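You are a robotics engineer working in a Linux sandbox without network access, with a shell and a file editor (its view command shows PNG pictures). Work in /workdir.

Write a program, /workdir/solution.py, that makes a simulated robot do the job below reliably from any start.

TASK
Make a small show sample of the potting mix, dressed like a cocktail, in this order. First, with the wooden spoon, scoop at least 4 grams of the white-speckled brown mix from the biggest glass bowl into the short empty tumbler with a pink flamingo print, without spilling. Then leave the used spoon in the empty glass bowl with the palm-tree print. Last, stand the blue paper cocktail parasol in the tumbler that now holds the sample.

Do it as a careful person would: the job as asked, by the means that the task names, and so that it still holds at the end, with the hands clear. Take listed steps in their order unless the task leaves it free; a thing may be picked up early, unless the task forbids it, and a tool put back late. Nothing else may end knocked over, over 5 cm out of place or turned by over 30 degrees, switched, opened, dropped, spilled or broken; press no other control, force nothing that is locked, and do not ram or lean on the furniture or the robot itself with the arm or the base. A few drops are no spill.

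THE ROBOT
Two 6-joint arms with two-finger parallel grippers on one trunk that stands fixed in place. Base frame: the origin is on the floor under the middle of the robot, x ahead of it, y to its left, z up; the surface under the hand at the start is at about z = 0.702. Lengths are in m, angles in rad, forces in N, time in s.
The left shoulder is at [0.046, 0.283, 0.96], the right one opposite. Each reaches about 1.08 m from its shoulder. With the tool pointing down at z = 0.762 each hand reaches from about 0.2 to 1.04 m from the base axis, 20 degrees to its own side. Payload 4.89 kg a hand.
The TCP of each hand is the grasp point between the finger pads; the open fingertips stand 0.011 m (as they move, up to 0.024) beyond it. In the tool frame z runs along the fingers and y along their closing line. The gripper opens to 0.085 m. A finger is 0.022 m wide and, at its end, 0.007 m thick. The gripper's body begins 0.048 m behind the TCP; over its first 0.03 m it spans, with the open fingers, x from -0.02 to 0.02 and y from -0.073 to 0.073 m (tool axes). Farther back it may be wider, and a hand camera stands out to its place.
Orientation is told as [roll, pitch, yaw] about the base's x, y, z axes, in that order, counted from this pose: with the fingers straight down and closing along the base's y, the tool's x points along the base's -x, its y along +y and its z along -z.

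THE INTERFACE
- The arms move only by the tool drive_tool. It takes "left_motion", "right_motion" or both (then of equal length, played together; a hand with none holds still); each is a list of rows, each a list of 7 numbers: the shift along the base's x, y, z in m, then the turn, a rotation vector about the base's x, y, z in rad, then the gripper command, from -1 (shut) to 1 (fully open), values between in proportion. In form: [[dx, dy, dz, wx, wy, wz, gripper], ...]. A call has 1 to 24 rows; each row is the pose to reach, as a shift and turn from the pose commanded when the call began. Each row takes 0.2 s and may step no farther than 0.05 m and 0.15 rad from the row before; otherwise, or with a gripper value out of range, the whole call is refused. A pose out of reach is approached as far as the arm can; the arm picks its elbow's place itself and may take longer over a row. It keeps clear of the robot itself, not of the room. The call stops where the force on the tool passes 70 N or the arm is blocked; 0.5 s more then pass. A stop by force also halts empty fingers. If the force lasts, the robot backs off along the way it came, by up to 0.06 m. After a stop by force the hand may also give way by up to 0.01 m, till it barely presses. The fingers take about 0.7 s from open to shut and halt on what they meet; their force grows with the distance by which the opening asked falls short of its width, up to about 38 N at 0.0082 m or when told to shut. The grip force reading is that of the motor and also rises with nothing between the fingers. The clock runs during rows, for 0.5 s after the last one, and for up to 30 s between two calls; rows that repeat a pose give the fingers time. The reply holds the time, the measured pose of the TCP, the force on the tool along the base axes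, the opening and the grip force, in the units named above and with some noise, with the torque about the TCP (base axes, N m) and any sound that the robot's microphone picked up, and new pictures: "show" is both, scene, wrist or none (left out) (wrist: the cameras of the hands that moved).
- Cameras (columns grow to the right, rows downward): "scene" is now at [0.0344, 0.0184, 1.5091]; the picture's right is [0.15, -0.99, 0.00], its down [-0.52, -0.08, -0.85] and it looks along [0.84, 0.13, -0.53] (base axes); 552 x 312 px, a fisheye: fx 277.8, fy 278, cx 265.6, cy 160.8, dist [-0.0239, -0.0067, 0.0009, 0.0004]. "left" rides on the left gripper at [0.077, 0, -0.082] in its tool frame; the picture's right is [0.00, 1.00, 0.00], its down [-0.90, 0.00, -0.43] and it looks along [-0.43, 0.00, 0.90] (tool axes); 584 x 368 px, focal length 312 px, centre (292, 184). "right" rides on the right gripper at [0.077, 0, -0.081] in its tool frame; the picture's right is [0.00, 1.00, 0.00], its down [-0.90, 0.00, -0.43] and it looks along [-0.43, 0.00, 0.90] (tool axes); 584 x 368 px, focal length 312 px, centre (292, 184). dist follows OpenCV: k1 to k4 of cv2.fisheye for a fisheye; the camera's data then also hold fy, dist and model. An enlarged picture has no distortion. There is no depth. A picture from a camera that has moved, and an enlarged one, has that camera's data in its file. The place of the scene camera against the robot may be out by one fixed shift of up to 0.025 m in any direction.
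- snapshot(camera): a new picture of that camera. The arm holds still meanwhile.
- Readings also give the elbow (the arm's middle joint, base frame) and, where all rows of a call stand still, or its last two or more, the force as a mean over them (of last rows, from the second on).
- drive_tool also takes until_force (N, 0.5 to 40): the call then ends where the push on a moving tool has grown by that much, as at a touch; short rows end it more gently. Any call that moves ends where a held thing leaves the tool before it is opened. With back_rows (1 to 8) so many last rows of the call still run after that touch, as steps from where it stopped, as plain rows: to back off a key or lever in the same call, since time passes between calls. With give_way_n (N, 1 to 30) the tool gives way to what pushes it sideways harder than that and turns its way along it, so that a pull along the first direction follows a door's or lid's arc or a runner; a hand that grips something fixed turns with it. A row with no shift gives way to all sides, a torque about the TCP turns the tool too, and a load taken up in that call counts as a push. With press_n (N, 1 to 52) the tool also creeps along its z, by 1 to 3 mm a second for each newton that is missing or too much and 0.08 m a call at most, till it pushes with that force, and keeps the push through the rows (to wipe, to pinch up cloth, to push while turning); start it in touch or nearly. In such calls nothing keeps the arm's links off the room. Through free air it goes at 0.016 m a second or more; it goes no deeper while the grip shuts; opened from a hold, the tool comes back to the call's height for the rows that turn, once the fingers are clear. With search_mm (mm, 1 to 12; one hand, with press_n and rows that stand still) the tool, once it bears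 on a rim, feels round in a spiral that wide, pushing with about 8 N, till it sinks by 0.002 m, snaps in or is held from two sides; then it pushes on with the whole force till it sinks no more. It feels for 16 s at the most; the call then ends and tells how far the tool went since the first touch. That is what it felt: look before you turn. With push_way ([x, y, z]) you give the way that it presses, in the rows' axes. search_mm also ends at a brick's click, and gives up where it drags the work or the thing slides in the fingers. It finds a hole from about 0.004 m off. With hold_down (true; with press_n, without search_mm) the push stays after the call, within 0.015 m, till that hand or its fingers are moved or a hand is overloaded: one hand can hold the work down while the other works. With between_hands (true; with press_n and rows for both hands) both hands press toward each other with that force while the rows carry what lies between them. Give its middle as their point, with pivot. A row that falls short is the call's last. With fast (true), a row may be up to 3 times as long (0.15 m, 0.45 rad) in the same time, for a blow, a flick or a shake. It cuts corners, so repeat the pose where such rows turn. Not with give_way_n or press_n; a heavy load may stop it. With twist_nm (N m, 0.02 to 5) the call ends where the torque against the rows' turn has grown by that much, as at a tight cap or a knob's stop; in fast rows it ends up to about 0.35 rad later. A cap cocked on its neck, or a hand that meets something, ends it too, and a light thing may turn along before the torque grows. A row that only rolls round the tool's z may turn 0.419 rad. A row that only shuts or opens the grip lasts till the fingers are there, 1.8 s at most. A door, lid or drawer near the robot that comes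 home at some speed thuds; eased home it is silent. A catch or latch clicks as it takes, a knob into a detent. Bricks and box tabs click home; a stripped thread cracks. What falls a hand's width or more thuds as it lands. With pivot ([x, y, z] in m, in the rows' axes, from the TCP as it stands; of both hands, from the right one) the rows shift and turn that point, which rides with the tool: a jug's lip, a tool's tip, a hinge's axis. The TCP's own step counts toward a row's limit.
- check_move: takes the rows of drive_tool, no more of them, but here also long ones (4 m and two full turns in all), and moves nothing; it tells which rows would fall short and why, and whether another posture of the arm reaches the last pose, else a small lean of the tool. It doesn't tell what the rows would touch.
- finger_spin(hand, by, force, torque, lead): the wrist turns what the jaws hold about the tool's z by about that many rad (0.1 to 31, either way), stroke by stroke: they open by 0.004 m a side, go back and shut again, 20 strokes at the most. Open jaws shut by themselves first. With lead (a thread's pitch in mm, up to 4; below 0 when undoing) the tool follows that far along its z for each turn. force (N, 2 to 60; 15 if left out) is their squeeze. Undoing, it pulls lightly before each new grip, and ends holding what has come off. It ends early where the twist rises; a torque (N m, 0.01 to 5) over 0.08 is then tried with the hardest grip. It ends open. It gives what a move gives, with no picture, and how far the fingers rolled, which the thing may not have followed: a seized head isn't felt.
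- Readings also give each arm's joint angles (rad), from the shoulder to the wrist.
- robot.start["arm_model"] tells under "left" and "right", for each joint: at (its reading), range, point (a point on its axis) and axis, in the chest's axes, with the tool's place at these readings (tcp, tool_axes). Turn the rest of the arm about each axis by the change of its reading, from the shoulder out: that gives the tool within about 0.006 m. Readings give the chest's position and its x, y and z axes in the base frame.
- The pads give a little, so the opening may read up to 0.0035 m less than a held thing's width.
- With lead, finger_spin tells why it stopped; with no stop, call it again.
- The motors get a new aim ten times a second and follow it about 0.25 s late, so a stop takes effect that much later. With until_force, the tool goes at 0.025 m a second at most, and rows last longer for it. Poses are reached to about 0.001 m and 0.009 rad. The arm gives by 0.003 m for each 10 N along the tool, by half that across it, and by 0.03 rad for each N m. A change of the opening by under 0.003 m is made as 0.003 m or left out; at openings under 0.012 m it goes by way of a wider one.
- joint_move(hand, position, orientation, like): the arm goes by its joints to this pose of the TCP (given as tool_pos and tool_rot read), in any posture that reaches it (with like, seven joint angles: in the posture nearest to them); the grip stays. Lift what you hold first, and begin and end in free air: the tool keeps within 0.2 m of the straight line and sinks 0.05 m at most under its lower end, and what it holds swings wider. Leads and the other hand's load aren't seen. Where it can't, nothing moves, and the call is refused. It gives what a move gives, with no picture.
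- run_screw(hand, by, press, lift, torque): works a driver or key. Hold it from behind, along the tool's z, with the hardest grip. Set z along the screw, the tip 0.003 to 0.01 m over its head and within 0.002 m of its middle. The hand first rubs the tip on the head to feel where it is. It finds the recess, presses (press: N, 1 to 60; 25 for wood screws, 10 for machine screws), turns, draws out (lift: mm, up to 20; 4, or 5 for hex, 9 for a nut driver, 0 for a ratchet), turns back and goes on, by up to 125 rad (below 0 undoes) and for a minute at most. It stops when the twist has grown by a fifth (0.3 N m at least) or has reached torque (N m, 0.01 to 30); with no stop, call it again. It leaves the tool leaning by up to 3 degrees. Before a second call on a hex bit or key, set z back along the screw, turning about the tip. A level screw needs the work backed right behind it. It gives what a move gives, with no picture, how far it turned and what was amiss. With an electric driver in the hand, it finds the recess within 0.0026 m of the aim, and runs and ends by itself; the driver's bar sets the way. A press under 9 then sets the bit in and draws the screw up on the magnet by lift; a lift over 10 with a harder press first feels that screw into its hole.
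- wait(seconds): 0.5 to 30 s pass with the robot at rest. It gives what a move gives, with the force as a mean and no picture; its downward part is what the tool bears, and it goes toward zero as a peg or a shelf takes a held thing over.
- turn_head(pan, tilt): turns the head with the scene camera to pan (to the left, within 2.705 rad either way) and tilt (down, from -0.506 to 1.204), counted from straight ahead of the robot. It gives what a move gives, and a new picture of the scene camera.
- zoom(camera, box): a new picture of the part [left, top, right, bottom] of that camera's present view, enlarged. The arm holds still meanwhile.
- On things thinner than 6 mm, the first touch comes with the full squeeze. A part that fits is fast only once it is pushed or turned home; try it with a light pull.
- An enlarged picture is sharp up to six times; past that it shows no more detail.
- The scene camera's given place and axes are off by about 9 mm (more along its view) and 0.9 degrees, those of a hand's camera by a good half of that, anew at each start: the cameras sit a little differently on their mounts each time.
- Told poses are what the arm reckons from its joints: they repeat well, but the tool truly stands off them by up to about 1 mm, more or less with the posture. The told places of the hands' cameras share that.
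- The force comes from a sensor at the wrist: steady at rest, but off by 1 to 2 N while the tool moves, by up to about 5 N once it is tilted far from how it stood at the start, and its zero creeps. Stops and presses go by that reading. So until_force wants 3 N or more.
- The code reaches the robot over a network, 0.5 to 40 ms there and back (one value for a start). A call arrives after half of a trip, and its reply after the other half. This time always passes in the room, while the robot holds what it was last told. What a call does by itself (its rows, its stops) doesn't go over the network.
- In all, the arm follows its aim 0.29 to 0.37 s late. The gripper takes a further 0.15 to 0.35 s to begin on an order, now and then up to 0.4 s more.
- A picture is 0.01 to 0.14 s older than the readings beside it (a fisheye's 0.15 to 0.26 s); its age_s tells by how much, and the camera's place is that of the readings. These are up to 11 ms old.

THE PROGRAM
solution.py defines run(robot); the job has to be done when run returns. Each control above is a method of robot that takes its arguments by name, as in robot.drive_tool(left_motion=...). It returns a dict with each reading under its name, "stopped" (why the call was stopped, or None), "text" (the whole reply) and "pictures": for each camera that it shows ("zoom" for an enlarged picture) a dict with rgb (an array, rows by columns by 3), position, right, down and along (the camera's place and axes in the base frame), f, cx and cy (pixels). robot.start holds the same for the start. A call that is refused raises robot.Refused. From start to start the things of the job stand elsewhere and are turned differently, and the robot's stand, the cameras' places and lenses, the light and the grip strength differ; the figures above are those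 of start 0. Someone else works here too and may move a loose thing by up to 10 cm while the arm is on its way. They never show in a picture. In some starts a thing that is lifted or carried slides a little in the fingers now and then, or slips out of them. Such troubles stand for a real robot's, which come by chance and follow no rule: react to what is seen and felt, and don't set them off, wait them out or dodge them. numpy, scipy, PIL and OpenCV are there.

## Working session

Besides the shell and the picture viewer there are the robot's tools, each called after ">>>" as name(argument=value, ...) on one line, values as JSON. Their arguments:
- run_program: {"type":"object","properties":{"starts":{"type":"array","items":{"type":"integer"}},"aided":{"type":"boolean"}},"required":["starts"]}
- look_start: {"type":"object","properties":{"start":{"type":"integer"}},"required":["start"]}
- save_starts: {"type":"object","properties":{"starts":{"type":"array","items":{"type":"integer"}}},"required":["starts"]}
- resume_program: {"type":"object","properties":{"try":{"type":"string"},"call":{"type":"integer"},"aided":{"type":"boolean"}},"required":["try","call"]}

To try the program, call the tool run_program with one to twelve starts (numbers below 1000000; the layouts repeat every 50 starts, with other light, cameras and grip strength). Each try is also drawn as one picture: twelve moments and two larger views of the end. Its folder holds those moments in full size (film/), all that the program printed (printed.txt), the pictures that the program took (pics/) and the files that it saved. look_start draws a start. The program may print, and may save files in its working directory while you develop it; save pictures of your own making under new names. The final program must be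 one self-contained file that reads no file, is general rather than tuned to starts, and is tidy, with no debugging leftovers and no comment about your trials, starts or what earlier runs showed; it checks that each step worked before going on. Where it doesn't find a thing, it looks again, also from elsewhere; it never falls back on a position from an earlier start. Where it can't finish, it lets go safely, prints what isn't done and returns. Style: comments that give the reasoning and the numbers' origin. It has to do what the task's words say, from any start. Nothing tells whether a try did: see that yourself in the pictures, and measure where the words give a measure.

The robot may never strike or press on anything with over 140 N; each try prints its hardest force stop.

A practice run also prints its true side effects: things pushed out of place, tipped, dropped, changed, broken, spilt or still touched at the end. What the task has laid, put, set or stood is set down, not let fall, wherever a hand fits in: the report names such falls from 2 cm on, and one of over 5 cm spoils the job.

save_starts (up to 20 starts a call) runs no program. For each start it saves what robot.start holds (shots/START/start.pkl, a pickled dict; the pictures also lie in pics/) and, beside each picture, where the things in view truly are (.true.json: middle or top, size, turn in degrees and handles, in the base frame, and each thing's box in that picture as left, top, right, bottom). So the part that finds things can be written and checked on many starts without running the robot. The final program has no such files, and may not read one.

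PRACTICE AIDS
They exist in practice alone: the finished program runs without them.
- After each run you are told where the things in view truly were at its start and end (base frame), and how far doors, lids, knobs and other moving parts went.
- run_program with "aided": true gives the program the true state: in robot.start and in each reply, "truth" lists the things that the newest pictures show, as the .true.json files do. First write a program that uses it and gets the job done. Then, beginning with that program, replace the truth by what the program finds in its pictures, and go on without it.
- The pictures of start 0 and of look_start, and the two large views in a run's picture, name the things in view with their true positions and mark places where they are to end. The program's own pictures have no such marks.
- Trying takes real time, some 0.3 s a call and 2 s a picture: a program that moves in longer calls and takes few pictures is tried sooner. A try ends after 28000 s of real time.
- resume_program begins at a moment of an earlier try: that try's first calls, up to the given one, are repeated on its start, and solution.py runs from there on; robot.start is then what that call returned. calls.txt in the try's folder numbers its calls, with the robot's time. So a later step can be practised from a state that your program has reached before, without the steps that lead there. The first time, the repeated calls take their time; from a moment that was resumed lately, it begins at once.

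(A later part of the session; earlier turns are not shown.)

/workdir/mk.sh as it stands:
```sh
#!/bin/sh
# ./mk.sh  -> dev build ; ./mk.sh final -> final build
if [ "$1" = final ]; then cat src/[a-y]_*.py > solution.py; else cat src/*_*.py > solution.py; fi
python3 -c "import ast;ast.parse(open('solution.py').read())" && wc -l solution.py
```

```bash
cd /workdir && cat src/b_view.py src/c_things.py
```

```text
# ---------------------------------------------------------------- pictures

def blur(image, sigma):
    return cv2.GaussianBlur(image, (0, 0), sigma)


def lookup(image, pixels, outside=0.0):
    """Image values at pixel places; pixel centres lie at half numbers."""
    flat = np.float32(pixels).reshape(-1, 2) - 0.5
    padded = np.pad(flat, ((0, -len(flat) % 1024), (0, 0))).reshape(-1, 1024, 2)
    values = cv2.remap(image, padded, None, cv2.INTER_LINEAR,
                       borderMode=cv2.BORDER_CONSTANT, borderValue=(outside,) * 4)
    values = values.reshape((-1,) + image.shape[2:])[:len(flat)]
    return values.reshape(pixels.shape[:-1] + image.shape[2:])


def edge_field(rgb, scale):
    """Direction of the edges at a scale in pixels, as cos and sin of twice the
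    gradient's angle. Glass shows dark or bright with the light, so polarity is
    dropped; steps under about 15 % (wood grain, noise) count for little."""
    sigma = max(0.7, 0.3 * scale)
    smooth = blur(np.log(rgb + 12.0), sigma)
    gy, gx = np.gradient(smooth * sigma, axis=(0, 1))
    xx, yy, xy = (gx * gx).mean(2), (gy * gy).mean(2), (gx * gy).mean(2)
    field = np.dstack([xx - yy, 2 * xy]) / (xx + yy + 0.045 ** 2)[..., None]
    return blur(np.float32(field), max(0.6, 0.6 * scale))


class View:
    """A picture without distortion, with its camera's corrected place."""

    def __init__(self, picture, turn=np.eye(3), shift=0.0):
        self.rgb = np.float32(picture["rgb"])
        self.axes = turn @ np.array([picture[k] for k in ("right", "down", "along")]).T
        self.eye = np.array(picture["position"]) + shift
        self.focal = picture["f"]
        self.centre = np.array([picture["cx"], picture["cy"]])
        self.fields = {}

    def project(self, points):
        local = (points - self.eye) @ self.axes
        return self.centre + self.focal * local[..., :2] / np.maximum(local[..., 2:], 1e-3)

    def rays(self, pixels):
        flat = (np.asarray(pixels, float) - self.centre) / self.focal
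        return unit(np.concatenate([flat, np.ones_like(flat[..., :1])], -1) @ self.axes.T)

    def on_plane(self, pixels, height):
        rays = self.rays(pixels)
        return self.eye + rays * (height - self.eye[2]) / np.minimum(rays[..., 2:], -1e-3)

    def pixels_per_m(self, point):
        return self.focal / max((point - self.eye) @ self.axes[:, 2], 0.02)

    def shows(self, points):
        pixels = self.project(points)
        return np.all((pixels > 1) & (pixels < np.array(self.rgb.shape[1::-1]) - 1), -1)

    @cached_property
    def masks(self):
        """Pixels by colour, from log ratios that shadows don't change. Wood,
        glare and all, has red/green at 0.7 of green/blue; what its pixels show
        beyond that is the camera's colour cast, and is taken off."""
        r, g, b = np.moveaxis(np.log(blur(self.rgb, 0.7) + 8.0), -1, 0)
        rg, gb = r - g, g - b
        red = rg - 0.7 * gb
        red -= np.median(np.append(red[(abs(gb - 0.45) < 0.15) & (abs(red) < 0.15)], 0))
        masks = dict(wood=(abs(red) < 0.1) & (gb > 0.1),
                     brown=(red > 0.1) & (gb > 0.03),
                     pink=(red > 0.2) & (gb < 0.03),
                     green=(red < -0.25) & (gb > 0.15),
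                     blue=(rg < -0.42) & (gb < -0.22),  # the arms' caps reach -0.37
                     white=(abs(rg) < 0.15) & (abs(gb) < 0.15) & (g > np.median(g) + 0.2))
        return {name: np.float32(mask) for name, mask in masks.items()}

    def has(self, colour, points):
        """For each point, whether the picture shows this colour at its place."""
        return lookup(self.masks[colour], self.project(points))

    def edges(self, points, tangents, scale):
        """How well an edge runs along each tangent at each point, up to 1."""
        size = scale * self.pixels_per_m(points.reshape(-1, 3).mean(0))
        octave = round(2 * np.log2(max(size, 1.0))) / 2
        if octave not in self.fields:
            self.fields[octave] = edge_field(self.rgb, 2 ** octave)
        pixels = self.project(points)
        u, v = np.moveaxis(self.project(points + 1e-3 * tangents) - pixels, -1, 0)
        field = lookup(self.fields[octave], pixels)
        return (field[..., 0] * (v * v - u * u) - field[..., 1] * 2 * u * v) / (u * u + v * v + 1e-9)


def scan(view, middle, half, shapes, count):
    """Slide flat outlines (points, tangents) over a level plane. Gives the best
    separate matches as (place, index of the outline)."""
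    cell = 0.002
    reach = int(max(np.abs(points[:, :2]).max() for points, _ in shapes) / cell) + 2
    grid = middle + square(half + reach * cell, cell)
    sigma = max(0.3, 0.4 * cell * view.pixels_per_m(middle))
    rgb = lookup(blur(view.rgb, sigma), view.project(grid))
    seen = cv2.erode(np.uint8(view.shows(grid)), np.ones((5, 5)))
    field = edge_field(rgb, 2.0) * seen[..., None]
    maps = []
    for points, tangents in shapes:
        cols, rows = np.rint(points[:, :2] / cell).astype(int).T + reach
        u, v = tangents[:, 0], tangents[:, 1]
        total = 0.0
        for k, weight in enumerate((v * v - u * u, -2 * u * v)):
            kernel = np.zeros((2 * reach + 1,) * 2, np.float32)
            np.add.at(kernel, (rows, cols), weight / len(points))
            total = total + cv2.filter2D(field[..., k], -1, kernel)
        maps.append(total[reach:-reach, reach:-reach])
    best, which = np.max(maps, 0), np.argmax(maps, 0)
    rows, cols = np.nonzero(best == cv2.dilate(best, np.ones((13, 13))))
    order = np.argsort(-best[rows, cols])[:count]
    return [(grid[r + reach, c + reach], which[r, c]) for r, c in zip(rows[order], cols[order])]


def mount_error(pictures, told):
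    """How a camera sits off its told place on the hand, as a pose in its own axes.
    The open fingers are the one thing in view whose place is known exactly.
    They are grey and the table is orange, so the most orange value of each
    pixel over several pictures leaves their silhouette."""
    rgb = np.float32([p["rgb"] for p in pictures])
    warm = ((rgb[..., 0] - rgb[..., 2]) / (rgb[..., 0] + rgb[..., 2] + 60)).max(0)
    warm = np.minimum(warm, np.median(warm))
    # Three edges of each pad (0.022 wide, 0.007 thick, ending 0.011 beyond the
    # TCP, its corners rounded off by 0.001), each with its outward direction.
    edges = [((-0.010, 0.0440, -0.0098), (-0.010, 0.0490, -0.0098), (0, 0, -1)),
             ((-0.007, 0.0425, -0.011), (0.007, 0.0425, -0.011), (0, -1, 0)),
             ((0.011, 0.0425, -0.005), (0.011, 0.0425, 0.015), (0, -1, 0))]
    sides = [(1, 1, 1), (1, -1, 1)]
    points = np.vstack([np.linspace(a, b, 8) * s for a, b, _ in edges for s in sides])
    outward = np.vstack([np.tile(n, (8, 1)) * s for _, _, n in edges for s in sides])
    focal, centre = pictures[0]["f"], np.array([pictures[0]["cx"], pictures[0]["cy"]])

    def contrast(guesses, image, gap):
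        def shade(hand_points):
            local = ((hand_points - CAMERA_AT) @ CAMERA_AXES - guesses[:, None, :3]) @ axes_of(guesses)
            return lookup(image, centre + focal * local[..., :2] / local[..., 2:]).mean(1)
        return shade(points + gap * outward) - shade(points - gap * outward)

    error = pose_of()
    for sigma, gap, roll in ((8, 0.003, 0), (3, 0.001, 0), (1.2, 0.0004, 0.004)):
        image = blur(warm, sigma)
        error, _ = climb(lambda g: contrast(g, image, gap), error, [gap, gap, gap, roll, 0, 0])
    return error + pose_of((CAMERA_AT - told) @ CAMERA_AXES)


def head_error(eye, seen, measured):
    """The (turn, shift) of the head camera that puts the seen points' rays
    through the measured points, and whether that explains them all."""
    def misfit(x):
        offsets = measured - eye - x[3:]
        rays = Rotation.from_rotvec(x[:3]).apply(unit(seen - eye))
        misses = offsets - rays * np.linalg.norm(offsets, axis=1, keepdims=True)
        # Each term in units of its usual size: 1 mm for a measurement, and the
        # robot's stated errors for the camera's axes and place.
        return np.r_[misses.ravel() / 0.001, x[:3] / deg(0.9), x[3:] / 0.017]

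    fit = least_squares(misfit, np.zeros(6))
    return (Rotation.from_rotvec(fit.x[:3]).as_matrix(), fit.x[3:]), np.abs(fit.fun).max() < 3.5


# ---------------------------------------------------------------- glassware

def fit_rim(view, glass, place):
    """Refine the middle of a rim. Gives it, and how much of the rim shows."""
    points, tangents = circle(glass.radius)
    best = at(place, glass.rim)
    for scale in (0.005, 0.0025):
        best, quality = climb(lambda g: view.edges(g[:, None] + points, tangents, scale).mean(1),
                              best, [scale / 2, scale / 2, 0])
    return best, quality


def find_rims(view, glass, place, half, count=4):
    """Rims of this size near a place, as (middle, quality), the best first."""
    peaks = scan(view, at(place, glass.rim), half, [circle(glass.radius, 120)], count)
    return sorted((fit_rim(view, glass, p) for p, _ in peaks), key=lambda fit: -fit[1])


def print_share(view, glass, middle, colour):
    """The share of the glass's wall that shows this colour."""
    wall = [at(middle, FLOOR + k * (glass.rim - FLOOR))
            + circle(glass.floor + np.sqrt(k) * (glass.radius - glass.floor), 120)[0]
            for k in np.linspace(0.2, 0.9, 20)]
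    return view.has(colour, np.array(wall)).mean()


def is_described(view, glass, middle):
    """Whether the glass at this place is the one that the task describes."""
    if glass is BIG:
        mix = at(middle, MIX) + disc(0.07)
        return view.has("brown", mix).mean() > 0.25 and view.has("white", mix).mean() > 0.03
    # The table shows through an empty one; half way up, since its floor may glare.
    empty = view.has("wood", at(middle, FLOOR + 0.04) + disc(glass.floor)).mean() > 0.25
    return empty and print_share(view, glass, middle, "green" if glass is EMPTY else "pink") > 0.015


def count_grains(view, middle):
    """A count of the grains in the tumbler, seen from above, that errs low:
    hidden grains are missed, and white ones, which look like glints, left out."""
    share = view.has("brown", at(middle, FLOOR + GRAIN) + disc(TUMBLER.floor)).mean()
    return share * (2 * TUMBLER.floor / GRAIN) ** 2


# ---------------------------------------------------------------- spoon

# The spoon's pose is that of its tip, on the handle's middle line. Its x axis
# points out of the tip, and the head's hollow faces along its z axis.

def spoon_point(pose, back=SPOON_LENGTH / 2):
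    """The point of the handle's middle line this far behind the tip."""
    return pose[:3] - back * axes_of(pose)[:, 0]


def spoon_outline(poses, eye, length=SPOON_LENGTH):
    """Silhouette points and tangents for many poses, seen from eye."""
    axes = axes_of(poses).transpose(0, 2, 1)
    tip, along = poses[:, None, :3], axes[:, :1]
    a, b = SPOON_HEAD
    angles = np.linspace(-2.8, 2.8, 40)  # the neck takes the rest of the oval
    c, s = np.cos(angles), np.sin(angles)
    points = [tip + np.stack([a * (c - 1), b * s, 0 * c + 0.005], -1) @ axes]
    tangents = [unit(np.stack([-a * s, b * c, 0 * c], -1)) @ axes]
    back = np.arange(0.09, length - 0.008, 0.01)[:, None]
    middle = tip - back * along
    # The handle widens from 0.011 at the neck to 0.013 at its end.
    side = unit(np.cross(along, middle - eye)) * (0.0049 + 0.0054 * back)
    for sign in (1, -1):
        points.append(middle + sign * side)
        tangents.append(np.broadcast_to(along, middle.shape))
    return np.concatenate(points, 1), np.concatenate(tangents, 1)


def spoon_rim(pose):
    """Points round the spoon as seen from above."""
    return spoon_outline(pose[None], pose[:3] + UP)[0][0]


def spoon_match(views, poses, scale):
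    return np.mean([v.edges(*spoon_outline(poses, v.eye), scale).mean(1) for v in views], 0)


def fit_spoon(views, pose):
    """Refine the pose of a resting spoon; gives it and the fit's quality. Its
    height and pitch stay as they are unless there are two views to tell them."""
    to_tip = pose_of((SPOON_LENGTH / 2, 0, 0))
    best = compose(pose, -to_tip)
    free = len(views) > 1
    for scale in (0.005, 0.002):
        steps = scale * np.array([0.5, 0.5, 0.5 * free, 4, 4 * free, 0])
        best, quality = climb(lambda g: spoon_match(views, compose(g, to_tip), scale), best, steps)
    pose = compose(best, to_tip)
    # Other things can have such an outline, but not its colour and height as well.
    line = spoon_point(pose, np.linspace(0.01, SPOON_LENGTH)[:, None])
    wood = min(view.has("wood", line).mean() for view in views)
    return pose, quality * min(1, wood / 0.6) * (line[:, 2].min() > TABLE - 0.03)


def measure_spoon(views, pose):
    """As fit_spoon, from a view from above and another. Seen aslant on the table,
    its shadow can pass for it, so if it may be lying flat the first view decides."""
    pose, quality = fit_spoon(views, pose)
    tip, end = (views[0].on_plane(views[0].project(spoon_point(pose, back)), TABLE + HANDLE)
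                for back in (0, SPOON_LENGTH))
    flat, _ = fit_spoon(views[:1], pose_of(tip, np.arctan2(tip[1] - end[1], tip[0] - end[0])))
    return flat if spoon_match(views, flat[None], 0.002)[0] > 0.7 * quality else pose, quality


def find_spoons(view, place, half, glass=None):
    """Spoons near a place, as (pose, quality), the best first: lying on the
    table, or else leaning in a glass. The head and neck are looked for first."""
    # The height of the head's middle, and the pitch. In a bowl the handle leans
    # on the rim, and the head rests on the floor or on the mix.
    height, pitch = {None: (TABLE + HANDLE, 0), BIG: (MIX + 0.008, deg(22)),
                     EMPTY: (FLOOR + 0.022, deg(29))}[glass]
    to_tip = pose_of((SPOON_HEAD[0], 0, 0))
    poses = compose(np.array([pose_of(heading=h, pitch=pitch) for h in deg(np.arange(0, 360, 7.5))]), to_tip)
    middle = at(place, height)
    shapes = []
    for points, tangents in zip(*spoon_outline(poses, view.eye - middle, NECK)):
        flat, ahead = (view.on_plane(view.project(middle + p), height) - middle
                       for p in (points, points + 1e-3 * tangents))
        shapes.append((flat, unit(ahead - flat)))
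    fits = [fit_spoon([view], poses[k] + pose_of(spot)) for spot, k in scan(view, middle, half, shapes, 5)]
    return sorted(fits, key=lambda fit: -fit[1])


def spoon_hold(back, lean, depth):
    """The hand's pose in the spoon's axes: it grips this far behind the tip,
    leans toward the handle's end, and has the handle depth beyond its TCP."""
    back, lean, depth = np.broadcast_arrays(back, lean, depth)
    return np.stack([-back - depth * np.sin(lean), 0 * back, depth * np.cos(lean),
                     0 * back, -lean, 0 * back], -1)


def fit_hold(view, hand, hold):
    """Refine the hand's hold on the spoon; gives it and the fit's quality. The
    spoon may have slid or pivoted between the pads. Its depth can't be told
    from the camera's own error, so a shift across it is let be."""
    lean = -hold[4]
    back, depth = -hold[0] - hold[2] * np.tan(lean), hold[2] / np.cos(lean)
    across = pose_of(unit(np.cross(axes_of(compose(hand, inverse(hold)))[:, 0], hand[:3] - view.eye)))

    def score(g, scale):
        poses = compose(hand, inverse(spoon_hold(g[:, 0], g[:, 1], depth)))
        # Seen from behind, a slide looks much like a pivot, so a change has to earn
        # its keep: least for a slide backward, which is the way that the mix pushes.
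        slide, pivot = g[:, 0] - back, abs(g[:, 1] - lean)
        doubt = np.maximum(9 * slide, -3 * slide) + 0.3 * np.minimum(pivot, 0.15) + 0.02 * (g[:, 2] / 0.004) ** 2
        return spoon_match([view], poses + g[:, 2:] * across, scale) - doubt

    guesses = np.array(list(itertools.product(back + np.arange(-0.024, 0.013, 0.003),
                                              lean + deg(np.arange(-9, 48, 1.5)),
                                              np.arange(-0.004, 0.005, 0.002))))
    best = guesses[np.argmax(score(guesses, 0.003))]
    best, quality = climb(lambda g: score(g, 0.002), best, [0.001, 0.01, 0.001])
    return spoon_hold(best[0], best[1], depth), quality


# ---------------------------------------------------------------- parasol

# The parasol's pose is that of the middle of its paper's edge; its z axis runs
# up the stick.

COMPASS = circle(1, 48)[0][:, :2]
PAPER = np.vstack([circle(CANOPY)[0], APEX * UP])


def canopy_reach(view):
    """How far the largest blue patch reaches, in pixels, in each direction of the
    compass; or None. A patch that runs out of the picture doesn't count, since
    its size is unknown."""
    blue = np.uint8(view.masks["blue"])
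    # From below, the ribs cut the paper into sectors, which are joined again.
    joint = np.ones((max(5, int(np.sqrt(blue.sum()) / 7)) | 1,) * 2)
    patches, _ = cv2.findContours(cv2.morphologyEx(blue, cv2.MORPH_CLOSE, joint),
                                  cv2.RETR_EXTERNAL, cv2.CHAIN_APPROX_SIMPLE)
    corner = np.array(blue.shape[::-1]) - 1
    edge = max((p for p in patches if np.all((p > 0) & (p < corner))), key=cv2.contourArea, default=None)
    if edge is None or cv2.contourArea(edge) < 40:
        return None
    # However blurred, the true edge lies half way between the tones on its two sides.
    patch = cv2.fillConvexPoly(0 * blue, cv2.convexHull(edge), 1)
    near, around = (cv2.dilate(patch, np.ones((size, size))) > 0 for size in (5, 13))
    tone = blur(view.rgb[..., 2] - view.rgb[..., 0], 0.7)
    half = (np.median(tone[patch * blue > 0]) + np.median(tone[around & ~near])) / 2
    pixels = np.argwhere(near & (tone > max(half, 5)))[:, ::-1] + 0.5
    return (pixels @ COMPASS.T).max(0) if len(pixels) else None


def guess_canopy(view):
    """A rough place from one view, or None. The paper's width tells its distance."""
    reach = canopy_reach(view)
    if reach is None:
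        return None
    pixel, width = 2 * reach @ COMPASS / len(COMPASS), (reach + np.roll(reach, len(COMPASS) // 2)).max()
    place = view.eye + view.rays(pixel) * 2 * CANOPY * view.focal / width
    return place if place[2] > TABLE + 0.02 else view.on_plane(pixel, TABLE + 0.02)


def fit_canopy(views, poses):
    """Refine guesses of the parasol's pose. Gives the best, and the usual miss of
    the paper's outline, which is endless where a view shows no paper. One view
    can't tell which way it leans, so that is only fitted to two or more."""
    reaches = [canopy_reach(view) for view in views]
    if any(reach is None for reach in reaches):
        return poses[0], np.inf
    free = np.eye(6)[[0, 1, 2, 4, 5] if len(views) > 1 else [0, 1, 2]]

    def refine(pose):
        def misfit(x):
            guess = compose(pose, x @ free)
            paper = guess[:3] + turn_of(guess).apply(PAPER)
            return np.concatenate([((view.project(paper) @ COMPASS.T).max(0) - reach) / view.pixels_per_m(pose[:3])
                                   for view, reach in zip(views, reaches)])

        rough = least_squares(misfit, np.zeros(len(free)))
        # Where fingers hide the paper's edge, the outline's miss counts for little.
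        fit = least_squares(misfit, rough.x, loss="cauchy", f_scale=0.0003)
        return fit.cost, compose(pose, fit.x @ free), float(np.median(np.abs(fit.fun)))

    return min(map(refine, poses), key=lambda fit: fit[0])[1:]


def measure_canopy(views, place):
    """As fit_canopy, for a parasol that may stand, lie or be upside down."""
    leans = itertools.product(range(0, 360, 90), (30, 75, 110))
    fit = fit_canopy(views, [pose_of(place, *deg(lean)) for lean in leans])

    def likeness(fit):
        """The paper's outline is much the same either way up. But from the side the
        stick shows, and its top is 0.9 blue while the ribs leave 0.7 of its underside."""
        middle, axes = fit[0][:3], axes_of(fit[0])
        stick = middle - np.linspace(0.03, 0.075, 20)[:, None] * axes[:, 2]
        paper = middle + disc(0.8 * CANOPY) @ axes.T
        return sum(view.edges(stick, axes[:, 2], 0.004).mean()
                   + 2 * unit(view.eye - middle) @ axes[:, 2] * (view.has("blue", paper).mean() - 0.8)
                   for view in views)

    return max(fit, fit_canopy(views, [compose(fit[0], pose_of(roll=np.pi))]), key=likeness)


def tilt_of(pose):
    return np.arccos(np.clip(axes_of(pose)[2, 2], -1, 1))


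def carrying(hand, hold):
    """The hand's pose at the height where the parasol in it just clears the bowls.
    Carried so low, it doesn't fall far if it slips."""
    middle = compose(compose(hand, inverse(hold)), pose_of(-MIDDLE * UP))
    return raised(hand, BIG.rim + 0.06 - middle[2])


def parasol_hold(height, lean, depth=0.0):
    """The hand's pose in the parasol's axes: its fingers lean this far from the
    stick, meet it at this height, and go depth beyond it."""
    return compose(pose_of(height * UP, pitch=lean), pose_of((FINGERTIP - depth) * UP))
```

```bash
cd /workdir && sed -n 275,305p src/e_job.py; cat src/z_dev.py; cat exp_drop3.py; cat rep.py; cat ed.py
```

```text
        if hold is None or not self.grip_spoon(hold):
            return
        if self.bowl_with(self.spoon) is None:
            arm.move(arm.place + pose_of(self.way_out(glassware) + 0.003 * UP), touch=4)
            arm.move(raised(arm.place, 0.2), pace=0.7)
            self.check_hold(self.head.look(spoon_point(arm.place), 0.22))
        if through is not None:
            with suppress(OutOfReach):
                return self.lay_spoon(glass)

        def cost(pose):
            hands = [gripper_at(compose(pose, h)) for h in (hold, spoon_hold(0.22, 0, 0.02))]
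            return crowding(np.vstack([spoon_rim(pose), *hands]), glassware, views)

        flat = pose_of(at(self.spoon, TABLE + HANDLE), self.spoon[3])
        aside = min((flat + pose_of(shift) for shift in square(0.08, 0.02).reshape(-1, 3)), key=cost)
        arm.travel(raised(aside, 0.03), pace=0.7)
        self.spoon = arm.put(aside)

    def check_hold(self, view):
        """Allow for how the spoon now sits in the hand. If it has swung far down,
        the hold is too weak, and it is put back to be taken another way."""
        arm = self.right
        hold, quality = fit_hold(view, arm.pose, arm.hold)
        if quality > 0.17 and arm.hold[4] - hold[4] > deg(20):
            self.bad_grips.append(gripper_at(compose(arm.taken_at, arm.hold)).mean(0))
            arm.put_back()
            raise Slipped
        if quality > 0.17:
            arm.hold = hold



# ================================================================ DEV ONLY
import pickle, sys, time, traceback
np.set_printoptions(suppress=True, linewidth=200, precision=3)
DEV = dict(truth={}, t=0.0, n=0, job=None, pos={})
NAMES = {BIG: 'big palm-print bowl', EMPTY: 'medium palm-print bowl', TUMBLER: 'flamingo tumbler'}
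LOG = open('log.txt', 'w')
def log(*a):
    print('%5.1f' % DEV['t'], *a, file=LOG, flush=True)
def mm(x): return np.round(np.array(x) * 1000).astype(int)
def dg(x): return np.round(np.degrees(x), 1)
def tc(name):
    t = DEV['truth'].get(name); return None if t is None else np.array(t['centre'])
def stack(): return '>'.join(f.name for f in traceback.extract_stack() if f.name in Job.__dict__)
class Spy:
    def __init__(s, robot): s.r = robot; s.start = robot.start; s.Refused = robot.Refused; s.see(robot.start)
    def see(s, rep):
        DEV['t'] = rep.get('time_s', DEV['t'])
        for t in rep.get('truth') or []:
            k = t['name'] + ('2' if t['name'] == 'flamingo tumbler' and t['centre'][0] > 0.8 else '')
            DEV['truth'][k] = t; c = np.array(t['centre']); j = DEV['job']
            held = j and ((k == 'wooden spoon' and j.right.taken_at is not None) or (k == 'paper cocktail parasol' and j.left.taken_at is not None))
            if k in DEV['pos'] and np.linalg.norm(c - DEV['pos'][k]) > (0.004 if 'spoon' in k or 'parasol' in k else 0.0012) and not held: log('   * MOVED', k, mm(c - DEV['pos'][k]), 'tilt', t.get('tilt'), stack())
            DEV['pos'][k] = c
    def __getattr__(s, n):
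        f = getattr(s.r, n)
        def g(**k):
            rep = f(**k); s.see(rep)
            if rep.get('stopped'): log('   stop:', rep['stopped'][:40], stack())
            if DEV.get('chk') and n == 'check_move' and 'every row' not in rep['text']: log('   check:', rep['text'][-DEV.get('chk', 60):].replace('\n', ' '))
            if n == 'drive_tool':
                for l in rep['text'].split('\n'):
                    if 'reach' in l or 'sound' in l or 'heard' in l: log('   text:', l[:150], stack())
            return rep
        return g
def patch(owner, name, after):
    f = owner[name] if isinstance(owner, dict) else getattr(owner, name)
    def g(*a, **k):
        r = f(*a, **k); after(r, *a, **k); return r
    if isinstance(owner, dict): owner[name] = g
    else: setattr(owner, name, g)
def keep(v, who, *a, **k):
    j = DEV['job']; DEV['n'] += 1; v.n = DEV['n']
    pickle.dump(dict(rgb=np.uint8(v.rgb), axes=v.axes, eye=v.eye, focal=v.focal, centre=v.centre, cam=getattr(who, 'side', 'head'), stack=stack(), truth=dict(DEV['truth']),
                     right=j.right.pose, left=j.left.pose, hold=j.right.hold, spoon=j.spoon, places={g.name: p for g, p in j.places.items()}, t=DEV['t']), open('v%03d.pkl' % DEV['n'], 'wb'))
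def spoon_err(pose):
    t = DEV['truth'].get('wooden spoon')
    if t is None: return ''
    return 'err c', mm((np.array(t['centre']) - pose[:3]) @ axes_of(pose) + [0.1495, 0, -0.002]).tolist(), 'h', mm((np.array(t['handles'][0]) - pose[:3]) @ axes_of(pose) + [0.2095, 0, 0]).tolist()
def par_err(pose):
    c = tc('paper cocktail parasol')
    return '' if c is None else mm((c - pose[:3]) @ axes_of(pose) + [0, 0, 0.0322])
def gerr(g, p):
    c = tc(NAMES[g]); return '' if c is None else mm((p - c)[:2])
patch(Head, 'look', keep); patch(Arm, 'look', keep)
patch(Arm, 'calibrate', lambda r, s: log('mount', s.side, mm(s.mount[:3]), dg(s.mount[3])))
patch(Head, 'match', lambda r, s, p: log('head', r, mm(s.error[1]), *[(g.name, mm(q)[:2].tolist(), gerr(g, q)) for g, q in p.items()]))
patch(Job, 'track', lambda r, s, g, v: log('  track', v.n, g.name, r if not r else mm(r), 'q %.2f' % fit_rim(v, g, s.places[g])[1], gerr(g, s.places[g])))
patch(Job, 'find_spoon', lambda r, s: log('spoon', r[0].n, mm(s.spoon[:3]), dg(s.spoon[3:5]), 'q %.2f' % spoon_match(r, s.spoon[None], 0.002)[0], *spoon_err(s.spoon)))
patch(Job, 'spoon_lies_still', lambda r, s: log('  still', DEV['n'], r))
patch(Job, 'grip_spoon', lambda r, s, h: log('grip', r, mm(h[[0, 2]]), dg(-h[4]), mm(s.right.hold[[0, 2]]), dg(-s.right.hold[4]), s.right.gap, *(spoon_err(s.right.place) if r else '')))
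patch(globals(), 'fit_hold', lambda r, v, hand, h: log('  hold', v.n, mm(r[0][[0, 2]]), dg(-r[0][4]), 'q %.2f' % r[1], *spoon_err(compose(hand, inverse(r[0])))))
patch(globals(), 'fit_canopy', lambda r, vs, p: log('  canopy', vs[-1].n, len(vs), mm(r[0][:3]), dg(tilt_of(r[0])), DEV['truth'].get('paper cocktail parasol', {}).get('tilt'), 'miss %.1f' % (r[1] * 1000), par_err(r[0])))
patch(Job, 'easiest', lambda r, s, p, h, v=None: log('  easiest', len(h), r if r is None else (mm(r[1][:3]), dg(compose(*r)[3:]))))
patch(Job, 'lay_spoon', lambda r, s, g: log('laid', g.name, dg(s.spoon[4]), *spoon_err(s.spoon)))
patch(Job, 'scoop', lambda r, s, swing: (s.head.look(s.right.place[:3], 0.08), log('scooped', DEV['n'])))
patch(Job, 'pour', lambda r, s: log('poured'))
patch(Job, 'grains_in_tumbler', lambda r, s: (log('count', DEV['n'], '%.1f' % r), print('count %.1f' % r)))
patch(Job, 'take_parasol', lambda r, s, p, laid, slack: log('parasol taken', r is not None, s.left.gap, '' if r is None else par_err(compose(s.left.pose, inverse(r)))))
patch(Job, 'set_parasol', lambda r, s, h, side: log('parasol set', dg(side), par_err(r)))
_init = Job.__init__
def _job_init(s, robot): _init(s, robot); DEV['job'] = s
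Job.__init__ = _job_init
_run = run
def run(robot):
    t0 = time.time()
    try: _run(Spy(robot))
    except Exception: traceback.print_exc(file=LOG); print(traceback.format_exc()[-600:])
    log('end; real %.0f s' % (time.time() - t0))

def run(robot):
    spy = Spy(robot); j = Job(spy); arm = j.left
    patch(Job, 'take_parasol', lambda r, s, p, laid, slack: print('miss' if r is None else 'S' if r[2] < 0 else 'L' if tilt_of(p) > 0.8 else 'K', end=' '))
    Slipped.__init__ = lambda s: print('LOST', end=' ')
    def state():
        arm.park(); j.head.look(np.array([0.6, 0.05, 0.75]), 0.4); t = DEV['truth']['paper cocktail parasol']; return t['centre'], t['tilt']
    try:
        arm.calibrate(); j.right.park()
        j.head.look(np.array([0.6, -0.05, 0.75]), 0.4)
        j.places = {g: at(tc(n), g.rim) for g, n in NAMES.items()}; j.head.match(j.places)
        j.head.look(np.array([0.8, 0.05, 0.75]), 0.4); glass = tc('paper cocktail parasol')[:2] - (0.07, 0.007)
        rng = np.random.default_rng(int(abs(glass[0] * 1e4) + j.places[TUMBLER][0] * 1e5))
        for share in rng.permutation(np.linspace(0.12, 0.8, DROPS) + rng.uniform(-0.05, 0.05, DROPS)):
            hold = None
            for _ in range(4):
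                with suppress(Slipped):
                    hold = j.take_parasol(j.find_parasol(), False, 0.002)
                if hold is not None: break
            a = np.r_[glass, 0.98]; b = at(j.places[TUMBLER], 0.97); p = a + share * (b - a); d = unit(b - a)
            with suppress(Slipped):
                arm.travel(pose_of(p - 0.09 * d, pitch=-0.5 * (1 - share)))
                arm.release(); arm.width = 0.0
                rows = arm.rows(np.array([arm.pose + pose_of(k * d) for k in (0.01, 0.035, 0.07, 0.11, 0.15, 0.18)]))
                for r in rows['left_motion'][1:]: r[6] = -0.6
                arm.note(spy.drive_tool(**rows))
            arm.fingers(0.03); s = state(); log('DROPPED', share, s); print('dropped %.2f' % share, s, end=' ')
            t0 = DEV['t']
            j.stand_parasol(); print('ok', state()[1], int(DEV['t'] - t0))
    except Exception: traceback.print_exc(file=LOG); print(traceback.format_exc()[-120:])
exec(open('loads.py').read().split("if __name__")[0])
items=[]
for f in sorted(glob.glob('runs/%s_*/log.txt'%sys.argv[1])):
    r=f.split('/')[1]; L=open(f).read().split('\n'); print('==',r)
    for l in L:
        if 'stirrer' in l or 'straw' in l: continue
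        if 'wooden spoon' in l and 'lay_spoon' in l and max(abs(int(x)) for x in re.search(r'\[(.*?)\]',l)[1].split())<13: continue
        if 'stop:' in l and 'force' in l and 'grip_spoon' in l: continue
        if re.search('MOVED|stop:|text:|False|None|Trace|Error',l) or re.search(r'track \d+ [a-z ]+ [1-9]',l): print('  ',re.sub(' +',' ',l)[:150])
    hs=[l for l in L if re.search(r'^ *[\d.]+ +(hold|grip True|laid|spoon) ',l) and 'err' in l]
    E=np.array([[int(x) for x in re.search(r'err c \[(.*?)\]',l)[1].split(',')] for l in hs]) if hs else np.zeros((1,3))
    print('   err range',E.min(0),E.max(0),[re.sub(' +',' ',l)[:62] for l in L if 'canopy' in l][-1:])
    for m in re.finditer(r'count (\d+) ([\d.]+)',open(f).read()):
        v=lv(r,int(m[1])); items.append((crop(v,at(v.p['places']['tumbler'],0.73),0.06,260),f'{r[9:]}: {m[2]}'))
sheet(items,cols=6,size=260)
def sub(path, old, new):
    path = 'src/' + {'a':'a_head','b':'b_view','c':'c_things','d':'d_robot','e':'e_job','z':'z_dev'}[path] + '.py'
    s = open(path).read()
    assert s.count(old) == 1, (path, old, s.count(old))
    open(path, 'w').write(s.replace(old, new))
```

```bash
cd /workdir && ./mk.sh
```

```text
1518 solution.py
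```

>>> run_program(starts=[27,25,29,21,18,6,2,4], aided=true)

```text
start 27: the program ran to its end; ended at 338 s after 437 calls; force stops 0; side effects: none; picture: runs/071_start27/film.png
truly, at the start (base frame, m): wooden spoon middle [0.595, -0.115, 0.71], turned 88.0 degrees; big palm-print bowl middle [1.013, -0.02, 0.758], turned -95.0 degrees; flamingo tumbler middle [0.488, 0.017, 0.745], turned 149.0 degrees; medium palm-print bowl middle [0.725, -0.125, 0.742], turned -85.0 degrees; paper cocktail parasol middle [0.971, 0.169, 0.83], turned -85.0 degrees; flour scoop middle [0.615, 0.18, 0.723], turned -86.0 degrees; small flamingo bowl middle [0.76, 0.245, 0.738], turned -35.0 degrees; plain glass tumbler middle [0.665, 0.375, 0.745], turned -20.0 degrees; small palm-print bowl middle [0.775, 0.075, 0.738], turned -70.0 degrees; small nursery pot middle [0.645, -0.37, 0.744], turned -90.0 degrees; potted climbing plant middle [0.84, -0.32, 0.815], turned -90.0 degrees
truly, at the end (base frame, m): wooden spoon middle [0.651, -0.15, 0.789], turned 18.0 degrees; big palm-print bowl middle [1.013, -0.02, 0.758], turned -95.0 degrees; flamingo tumbler middle [0.488, 0.017, 0.745], turned 149.0 degrees; medium palm-print bowl middle [0.725, -0.125, 0.742], turned -85.0 degrees; paper cocktail parasol middle [0.467, 0.004, 0.76], turned -84.0 degrees
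truly, parts that move: left table drawer slides from 0 (shut) to 300 (open) mm: 0 at the start, 0 to 0 on the way, 0 at the end; right table drawer slides from 0 (shut) to 300 (open) mm: 0 at the start, 0 to 0 on the way, 0 at the end; pull-out reading board slides from 0 (shut) to 150 (open) mm: 150 at the start, 150 to 150 on the way, 150 at the end
solution.py:469: UserWarning: Gimbal lock detected. Setting third angle to zero since it is not possible to uniquely determine all angles.
  best = guesses[np.argmax(score(guesses, 0.003))]
count 11.2
count 18.4
Done.

start 25: the program ran to its end; ended at 244 s after 312 calls; force stops 0; side effects: none; picture: runs/071_start25/film.png
truly, at the start (base frame, m): wooden spoon middle [0.545, -0.115, 0.71], turned 88.0 degrees; big palm-print bowl middle [0.9, -0.056, 0.758], turned -90.0 degrees; flamingo tumbler middle [0.342, 0.027, 0.745], turned 54.0 degrees; medium palm-print bowl middle [0.675, -0.125, 0.742], turned -85.0 degrees; paper cocktail parasol middle [0.921, 0.169, 0.83], turned -85.0 degrees; small flamingo bowl middle [0.71, 0.245, 0.738], turned -35.0 degrees; potted climbing plant middle [0.79, -0.32, 0.815], turned -90.0 degrees; flour scoop middle [0.565, 0.18, 0.723], turned -86.0 degrees; small palm-print bowl middle [0.725, 0.075, 0.738], turned -70.0 degrees; flamingo stirrer middle [0.938, 0.179, 0.808], turned -89.0 degrees; plain glass tumbler middle [0.615, 0.375, 0.745], turned -20.0 degrees; small nursery pot middle [0.595, -0.37, 0.744], turned -90.0 degrees; spotted paper straw middle [0.942, 0.165, 0.825], turned -88.0 degrees; palm-print tumbler middle [0.74, 0.385, 0.745], turned 0.0 degrees; potted tradescantia middle [0.909, 0.308, 0.863], turned -90.0 degrees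; tall flamingo glass middle [0.929, 0.17, 0.782], turned -90.0 degrees
truly, at the end (base frame, m): wooden spoon middle [0.603, -0.153, 0.788], turned 19.0 degrees; big palm-print bowl middle [0.9, -0.056, 0.758], turned -90.0 degrees; flamingo tumbler middle [0.342, 0.027, 0.745], turned 54.0 degrees; medium palm-print bowl middle [0.675, -0.125, 0.742], turned -85.0 degrees; paper cocktail parasol middle [0.32, 0.014, 0.76], turned -86.0 degrees; small nursery pot middle [0.595, -0.37, 0.744], turned -90.0 degrees; plain glass tumbler middle [0.615, 0.375, 0.745], turned -20.0 degrees
truly, parts that move: kitchen scale tare button slides from 0 (shut) to 2 (open) mm: -0 at the start, -0 to -0 on the way, -0 at the end; left table drawer slides from 0 (shut) to 300 (open) mm: 0 at the start, 0 to 0 on the way, 0 at the end; right table drawer slides from 0 (shut) to 300 (open) mm: 0 at the start, 0 to 0 on the way, 0 at the end; pull-out reading board slides from 0 (shut) to 150 (open) mm: 150 at the start, 150 to 150 on the way, 150 at the end
count 15.6
Done.

start 29: the program ran to its end; ended at 290 s after 375 calls; force stops 0; side effects: none; picture: runs/071_start29/film.png
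truly, at the start (base frame, m): wooden spoon middle [0.493, -0.104, 0.71], turned 110.0 degrees; big palm-print bowl middle [0.9, -0.005, 0.758], turned -90.0 degrees; flamingo tumbler middle [0.305, 0.066, 0.745], turned -140.0 degrees; medium palm-print bowl middle [0.675, -0.075, 0.742], turned -85.0 degrees; paper cocktail parasol middle [0.921, 0.22, 0.83], turned -85.0 degrees; small nursery pot middle [0.595, -0.32, 0.744], turned -90.0 degrees; flour scoop middle [0.565, 0.23, 0.723], turned -86.0 degrees; small flamingo bowl middle [0.71, 0.295, 0.738], turned -35.0 degrees; potted climbing plant middle [0.79, -0.27, 0.815], turned -90.0 degrees; plain glass tumbler middle [0.615, 0.425, 0.745], turned -20.0 degrees; small palm-print bowl middle [0.725, 0.125, 0.738], turned -70.0 degrees; palm-print tumbler middle [0.74, 0.435, 0.745], turned 0.0 degrees; flamingo stirrer middle [0.938, 0.229, 0.808], turned -89.0 degrees
truly, at the end (base frame, m): wooden spoon middle [0.603, -0.107, 0.789], turned 23.0 degrees; big palm-print bowl middle [0.9, -0.005, 0.758], turned -90.0 degrees; flamingo tumbler middle [0.305, 0.066, 0.745], turned -140.0 degrees; medium palm-print bowl middle [0.675, -0.075, 0.742], turned -85.0 degrees; paper cocktail parasol middle [0.283, 0.052, 0.76], turned -86.0 degrees; plain glass tumbler middle [0.615, 0.425, 0.745], turned -20.0 degrees; small nursery pot middle [0.595, -0.32, 0.744], turned -90.0 degrees; kitchen scale tare button middle [0.549, -0.58, 0.721], slid to -0.0 (shut 0.0, open 0.002)
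truly, parts that move: kitchen scale tare button slides from 0 (shut) to 2 (open) mm: -0 at the start, -0 to -0 on the way, -0 at the end; left table drawer slides from 0 (shut) to 300 (open) mm: 0 at the start, 0 to 0 on the way, 0 at the end; right table drawer slides from 0 (shut) to 300 (open) mm: 0 at the start, 0 to 0 on the way, 0 at the end; pull-out reading board slides from 0 (shut) to 150 (open) mm: 150 at the start, 150 to 150 on the way, 150 at the end
count 13.9
Done.

start 21: the program ran to its end; ended at 406 s after 554 calls; force stops 0; side effects: none; picture: runs/071_start21/film.png
truly, at the start (base frame, m): wooden spoon middle [0.495, -0.115, 0.71], turned 88.0 degrees; big palm-print bowl middle [0.85, -0.056, 0.758], turned -90.0 degrees; flamingo tumbler middle [0.321, -0.015, 0.745], turned -104.0 degrees; medium palm-print bowl middle [0.625, -0.125, 0.742], turned -85.0 degrees; paper cocktail parasol middle [0.871, 0.169, 0.83], turned -85.0 degrees; potted climbing plant middle [0.74, -0.32, 0.815], turned -90.0 degrees; small nursery pot middle [0.545, -0.37, 0.744], turned -90.0 degrees; small flamingo bowl middle [0.66, 0.245, 0.738], turned -35.0 degrees; flour scoop middle [0.515, 0.18, 0.723], turned -86.0 degrees; small palm-print bowl middle [0.675, 0.075, 0.738], turned -70.0 degrees; kitchen scale middle [0.585, -0.575, 0.711], turned -90.0 degrees; flamingo stirrer middle [0.888, 0.179, 0.808], turned -89.0 degrees; plain glass tumbler middle [0.565, 0.375, 0.745], turned -20.0 degrees; spotted paper straw middle [0.892, 0.165, 0.825], turned -88.0 degrees; flamingo tumbler middle [0.929, -0.21, 0.745], turned -90.0 degrees; palm-print tumbler middle [0.69, 0.385, 0.745], turned 0.0 degrees
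truly, at the end (base frame, m): wooden spoon middle [0.551, -0.151, 0.789], turned 20.0 degrees; big palm-print bowl middle [0.85, -0.056, 0.758], turned -90.0 degrees; flamingo tumbler middle [0.321, -0.015, 0.745], turned -104.0 degrees; medium palm-print bowl middle [0.625, -0.125, 0.742], turned -85.0 degrees; paper cocktail parasol middle [0.297, -0.027, 0.76], turned -141.0 degrees; small nursery pot middle [0.545, -0.37, 0.744], turned -90.0 degrees; plain glass tumbler middle [0.565, 0.375, 0.745], turned -20.0 degrees; kitchen scale tare button middle [0.499, -0.63, 0.721], slid to -0.0 (shut 0.0, open 0.002)
truly, parts that move: kitchen scale tare button slides from 0 (shut) to 2 (open) mm: -0 at the start, -0 to -0 on the way, -0 at the end; left table drawer slides from 0 (shut) to 300 (open) mm: 0 at the start, 0 to 0 on the way, 0 at the end; pull-out reading board slides from 0 (shut) to 150 (open) mm: 150 at the start, 150 to 150 on the way, 150 at the end
count 15.4
Done.

start 18: the program ran to its end; ended at 248 s after 312 calls; force stops 0; side effects: none; picture: runs/071_start18/film.png
truly, at the start (base frame, m): wooden spoon middle [0.545, -0.165, 0.71], turned 88.0 degrees; big palm-print bowl middle [0.9, -0.106, 0.758], turned -90.0 degrees; flamingo tumbler middle [0.331, -0.028, 0.745], turned 107.0 degrees; medium palm-print bowl middle [0.675, -0.175, 0.742], turned -85.0 degrees; paper cocktail parasol middle [0.921, 0.119, 0.83], turned -85.0 degrees; flour scoop middle [0.565, 0.13, 0.723], turned -86.0 degrees; small flamingo bowl middle [0.71, 0.195, 0.738], turned -35.0 degrees; small nursery pot middle [0.595, -0.42, 0.744], turned -90.0 degrees; plain glass tumbler middle [0.615, 0.325, 0.745], turned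 -20.0 degrees; potted climbing plant middle [0.79, -0.37, 0.815], turned -90.0 degrees; small palm-print bowl middle [0.725, 0.025, 0.738], turned -70.0 degrees; palm-print tumbler middle [0.74, 0.335, 0.745], turned 0.0 degrees
truly, at the end (base frame, m): wooden spoon middle [0.6, -0.196, 0.789], turned 15.0 degrees; big palm-print bowl middle [0.9, -0.106, 0.758], turned -90.0 degrees; flamingo tumbler middle [0.331, -0.028, 0.745], turned 107.0 degrees; medium palm-print bowl middle [0.675, -0.175, 0.742], turned -85.0 degrees; paper cocktail parasol middle [0.31, -0.043, 0.76], turned -82.0 degrees; small nursery pot middle [0.595, -0.42, 0.744], turned -90.0 degrees
truly, parts that move: left table drawer slides from 0 (shut) to 300 (open) mm: 0 at the start, 0 to 0 on the way, 0 at the end; right table drawer slides from 0 (shut) to 300 (open) mm: 0 at the start, 0 to 0 on the way, 0 at the end; pull-out reading board slides from 0 (shut) to 150 (open) mm: 150 at the start, 150 to 150 on the way, 150 at the end
count 13.0
Done.

start 6: the program ran to its end; ended at 340 s after 413 calls; force stops 0; side effects: none; picture: runs/071_start6/film.png
truly, at the start (base frame, m): wooden spoon middle [0.595, -0.065, 0.71], turned 88.0 degrees; big palm-print bowl middle [0.95, -0.006, 0.758], turned -90.0 degrees; flamingo tumbler middle [0.491, 0.088, 0.745], turned -26.0 degrees; medium palm-print bowl middle [0.725, -0.075, 0.742], turned -85.0 degrees; paper cocktail parasol middle [0.971, 0.219, 0.83], turned -85.0 degrees; flour scoop middle [0.615, 0.23, 0.723], turned -86.0 degrees; plain glass tumbler middle [0.665, 0.425, 0.745], turned -20.0 degrees; small flamingo bowl middle [0.76, 0.295, 0.738], turned -35.0 degrees; small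 palm-print bowl middle [0.775, 0.125, 0.738], turned -70.0 degrees; small nursery pot middle [0.645, -0.32, 0.744], turned -90.0 degrees; palm-print tumbler middle [0.79, 0.435, 0.745], turned 0.0 degrees; potted climbing plant middle [0.84, -0.27, 0.815], turned -90.0 degrees; left table drawer middle [0.505, 0.107, 0.597], slid to 0.0 (shut 0.0, open 0.3)
truly, at the end (base frame, m): wooden spoon middle [0.652, -0.103, 0.789], turned 22.0 degrees; big palm-print bowl middle [0.95, -0.006, 0.758], turned -90.0 degrees; flamingo tumbler middle [0.491, 0.088, 0.745], turned -26.0 degrees; medium palm-print bowl middle [0.725, -0.075, 0.742], turned -85.0 degrees; paper cocktail parasol middle [0.468, 0.075, 0.76], turned -83.0 degrees
truly, parts that move: left table drawer slides from 0 (shut) to 300 (open) mm: 0 at the start, 0 to 0 on the way, 0 at the end; right table drawer slides from 0 (shut) to 300 (open) mm: 0 at the start, 0 to 0 on the way, 0 at the end; pull-out reading board slides from 0 (shut) to 150 (open) mm: 150 at the start, 150 to 150 on the way, 150 at the end
count 10.6
count 20.5
Done.

start 2: the program ran to its end; ended at 299 s after 381 calls; force stops 0; side effects: none; picture: runs/071_start2/film.png
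truly, at the start (base frame, m): wooden spoon middle [0.595, -0.165, 0.71], turned 88.0 degrees; big palm-print bowl middle [0.95, -0.106, 0.758], turned -90.0 degrees; flamingo tumbler middle [0.448, 0.01, 0.745], turned -57.0 degrees; medium palm-print bowl middle [0.725, -0.175, 0.742], turned -85.0 degrees; paper cocktail parasol middle [0.971, 0.119, 0.83], turned -85.0 degrees; plain glass tumbler middle [0.665, 0.325, 0.745], turned -20.0 degrees; small flamingo bowl middle [0.76, 0.195, 0.738], turned -35.0 degrees; palm-print tumbler middle [0.79, 0.335, 0.745], turned 0.0 degrees; flour scoop middle [0.615, 0.13, 0.723], turned -86.0 degrees; small nursery pot middle [0.645, -0.42, 0.744], turned -90.0 degrees; potted climbing plant middle [0.84, -0.37, 0.815], turned -90.0 degrees; small palm-print bowl middle [0.775, 0.025, 0.738], turned -70.0 degrees; potted tradescantia middle [0.959, 0.258, 0.863], turned -90.0 degrees
truly, at the end (base frame, m): wooden spoon middle [0.65, -0.194, 0.789], turned 14.0 degrees; big palm-print bowl middle [0.95, -0.106, 0.758], turned -90.0 degrees; flamingo tumbler middle [0.448, 0.01, 0.745], turned -57.0 degrees; medium palm-print bowl middle [0.725, -0.175, 0.742], turned -85.0 degrees; paper cocktail parasol middle [0.427, -0.004, 0.76], turned -84.0 degrees
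truly, parts that move: left table drawer slides from 0 (shut) to 300 (open) mm: 0 at the start, 0 to 0 on the way, 0 at the end; right table drawer slides from 0 (shut) to 300 (open) mm: 0 at the start, 0 to 0 on the way, 0 at the end
count 14.6
Done.

start 4: the program ran to its end; ended at 341 s after 402 calls; force stops 0; side effects: none; picture: runs/071_start4/film.png
truly, at the start (base frame, m): wooden spoon middle [0.595, -0.115, 0.71], turned 88.0 degrees; big palm-print bowl middle [0.95, -0.055, 0.758], turned -90.0 degrees; flamingo tumbler middle [0.426, 0.004, 0.745], turned -168.0 degrees; medium palm-print bowl middle [0.725, -0.125, 0.742], turned -85.0 degrees; paper cocktail parasol middle [0.971, 0.17, 0.83], turned -85.0 degrees; small nursery pot middle [0.645, -0.37, 0.744], turned -90.0 degrees; potted climbing plant middle [0.84, -0.32, 0.815], turned -90.0 degrees; plain glass tumbler middle [0.665, 0.375, 0.745], turned -20.0 degrees; small flamingo bowl middle [0.76, 0.245, 0.738], turned -35.0 degrees; palm-print tumbler middle [0.79, 0.385, 0.745], turned 0.0 degrees; kitchen scale middle [0.685, -0.575, 0.711], turned -90.0 degrees; flour scoop middle [0.615, 0.18, 0.723], turned -86.0 degrees; kitchen scale tare button middle [0.599, -0.63, 0.721], slid to -0.0 (shut 0.0, open 0.002); flamingo stirrer middle [0.988, 0.179, 0.808], turned -89.0 degrees; potted tradescantia middle [0.959, 0.309, 0.863], turned -90.0 degrees; small palm-print bowl middle [0.775, 0.075, 0.738], turned -70.0 degrees
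truly, at the end (base frame, m): wooden spoon middle [0.651, -0.149, 0.789], turned 18.0 degrees; big palm-print bowl middle [0.95, -0.055, 0.758], turned -90.0 degrees; flamingo tumbler middle [0.426, 0.004, 0.745], turned -168.0 degrees; medium palm-print bowl middle [0.725, -0.125, 0.742], turned -85.0 degrees; paper cocktail parasol middle [0.406, -0.01, 0.76], turned -86.0 degrees
truly, parts that move: kitchen scale tare button slides from 0 (shut) to 2 (open) mm: -0 at the start, -0 to -0 on the way, -0 at the end; left table drawer slides from 0 (shut) to 300 (open) mm: 0 at the start, 0 to 0 on the way, 0 at the end; right table drawer slides from 0 (shut) to 300 (open) mm: 0 at the start, 0 to 0 on the way, 0 at the end; pull-out reading board slides from 0 (shut) to 150 (open) mm: 150 at the start, 150 to 150 on the way, 150 at the end
count 9.6
count 19.4
Done.
```

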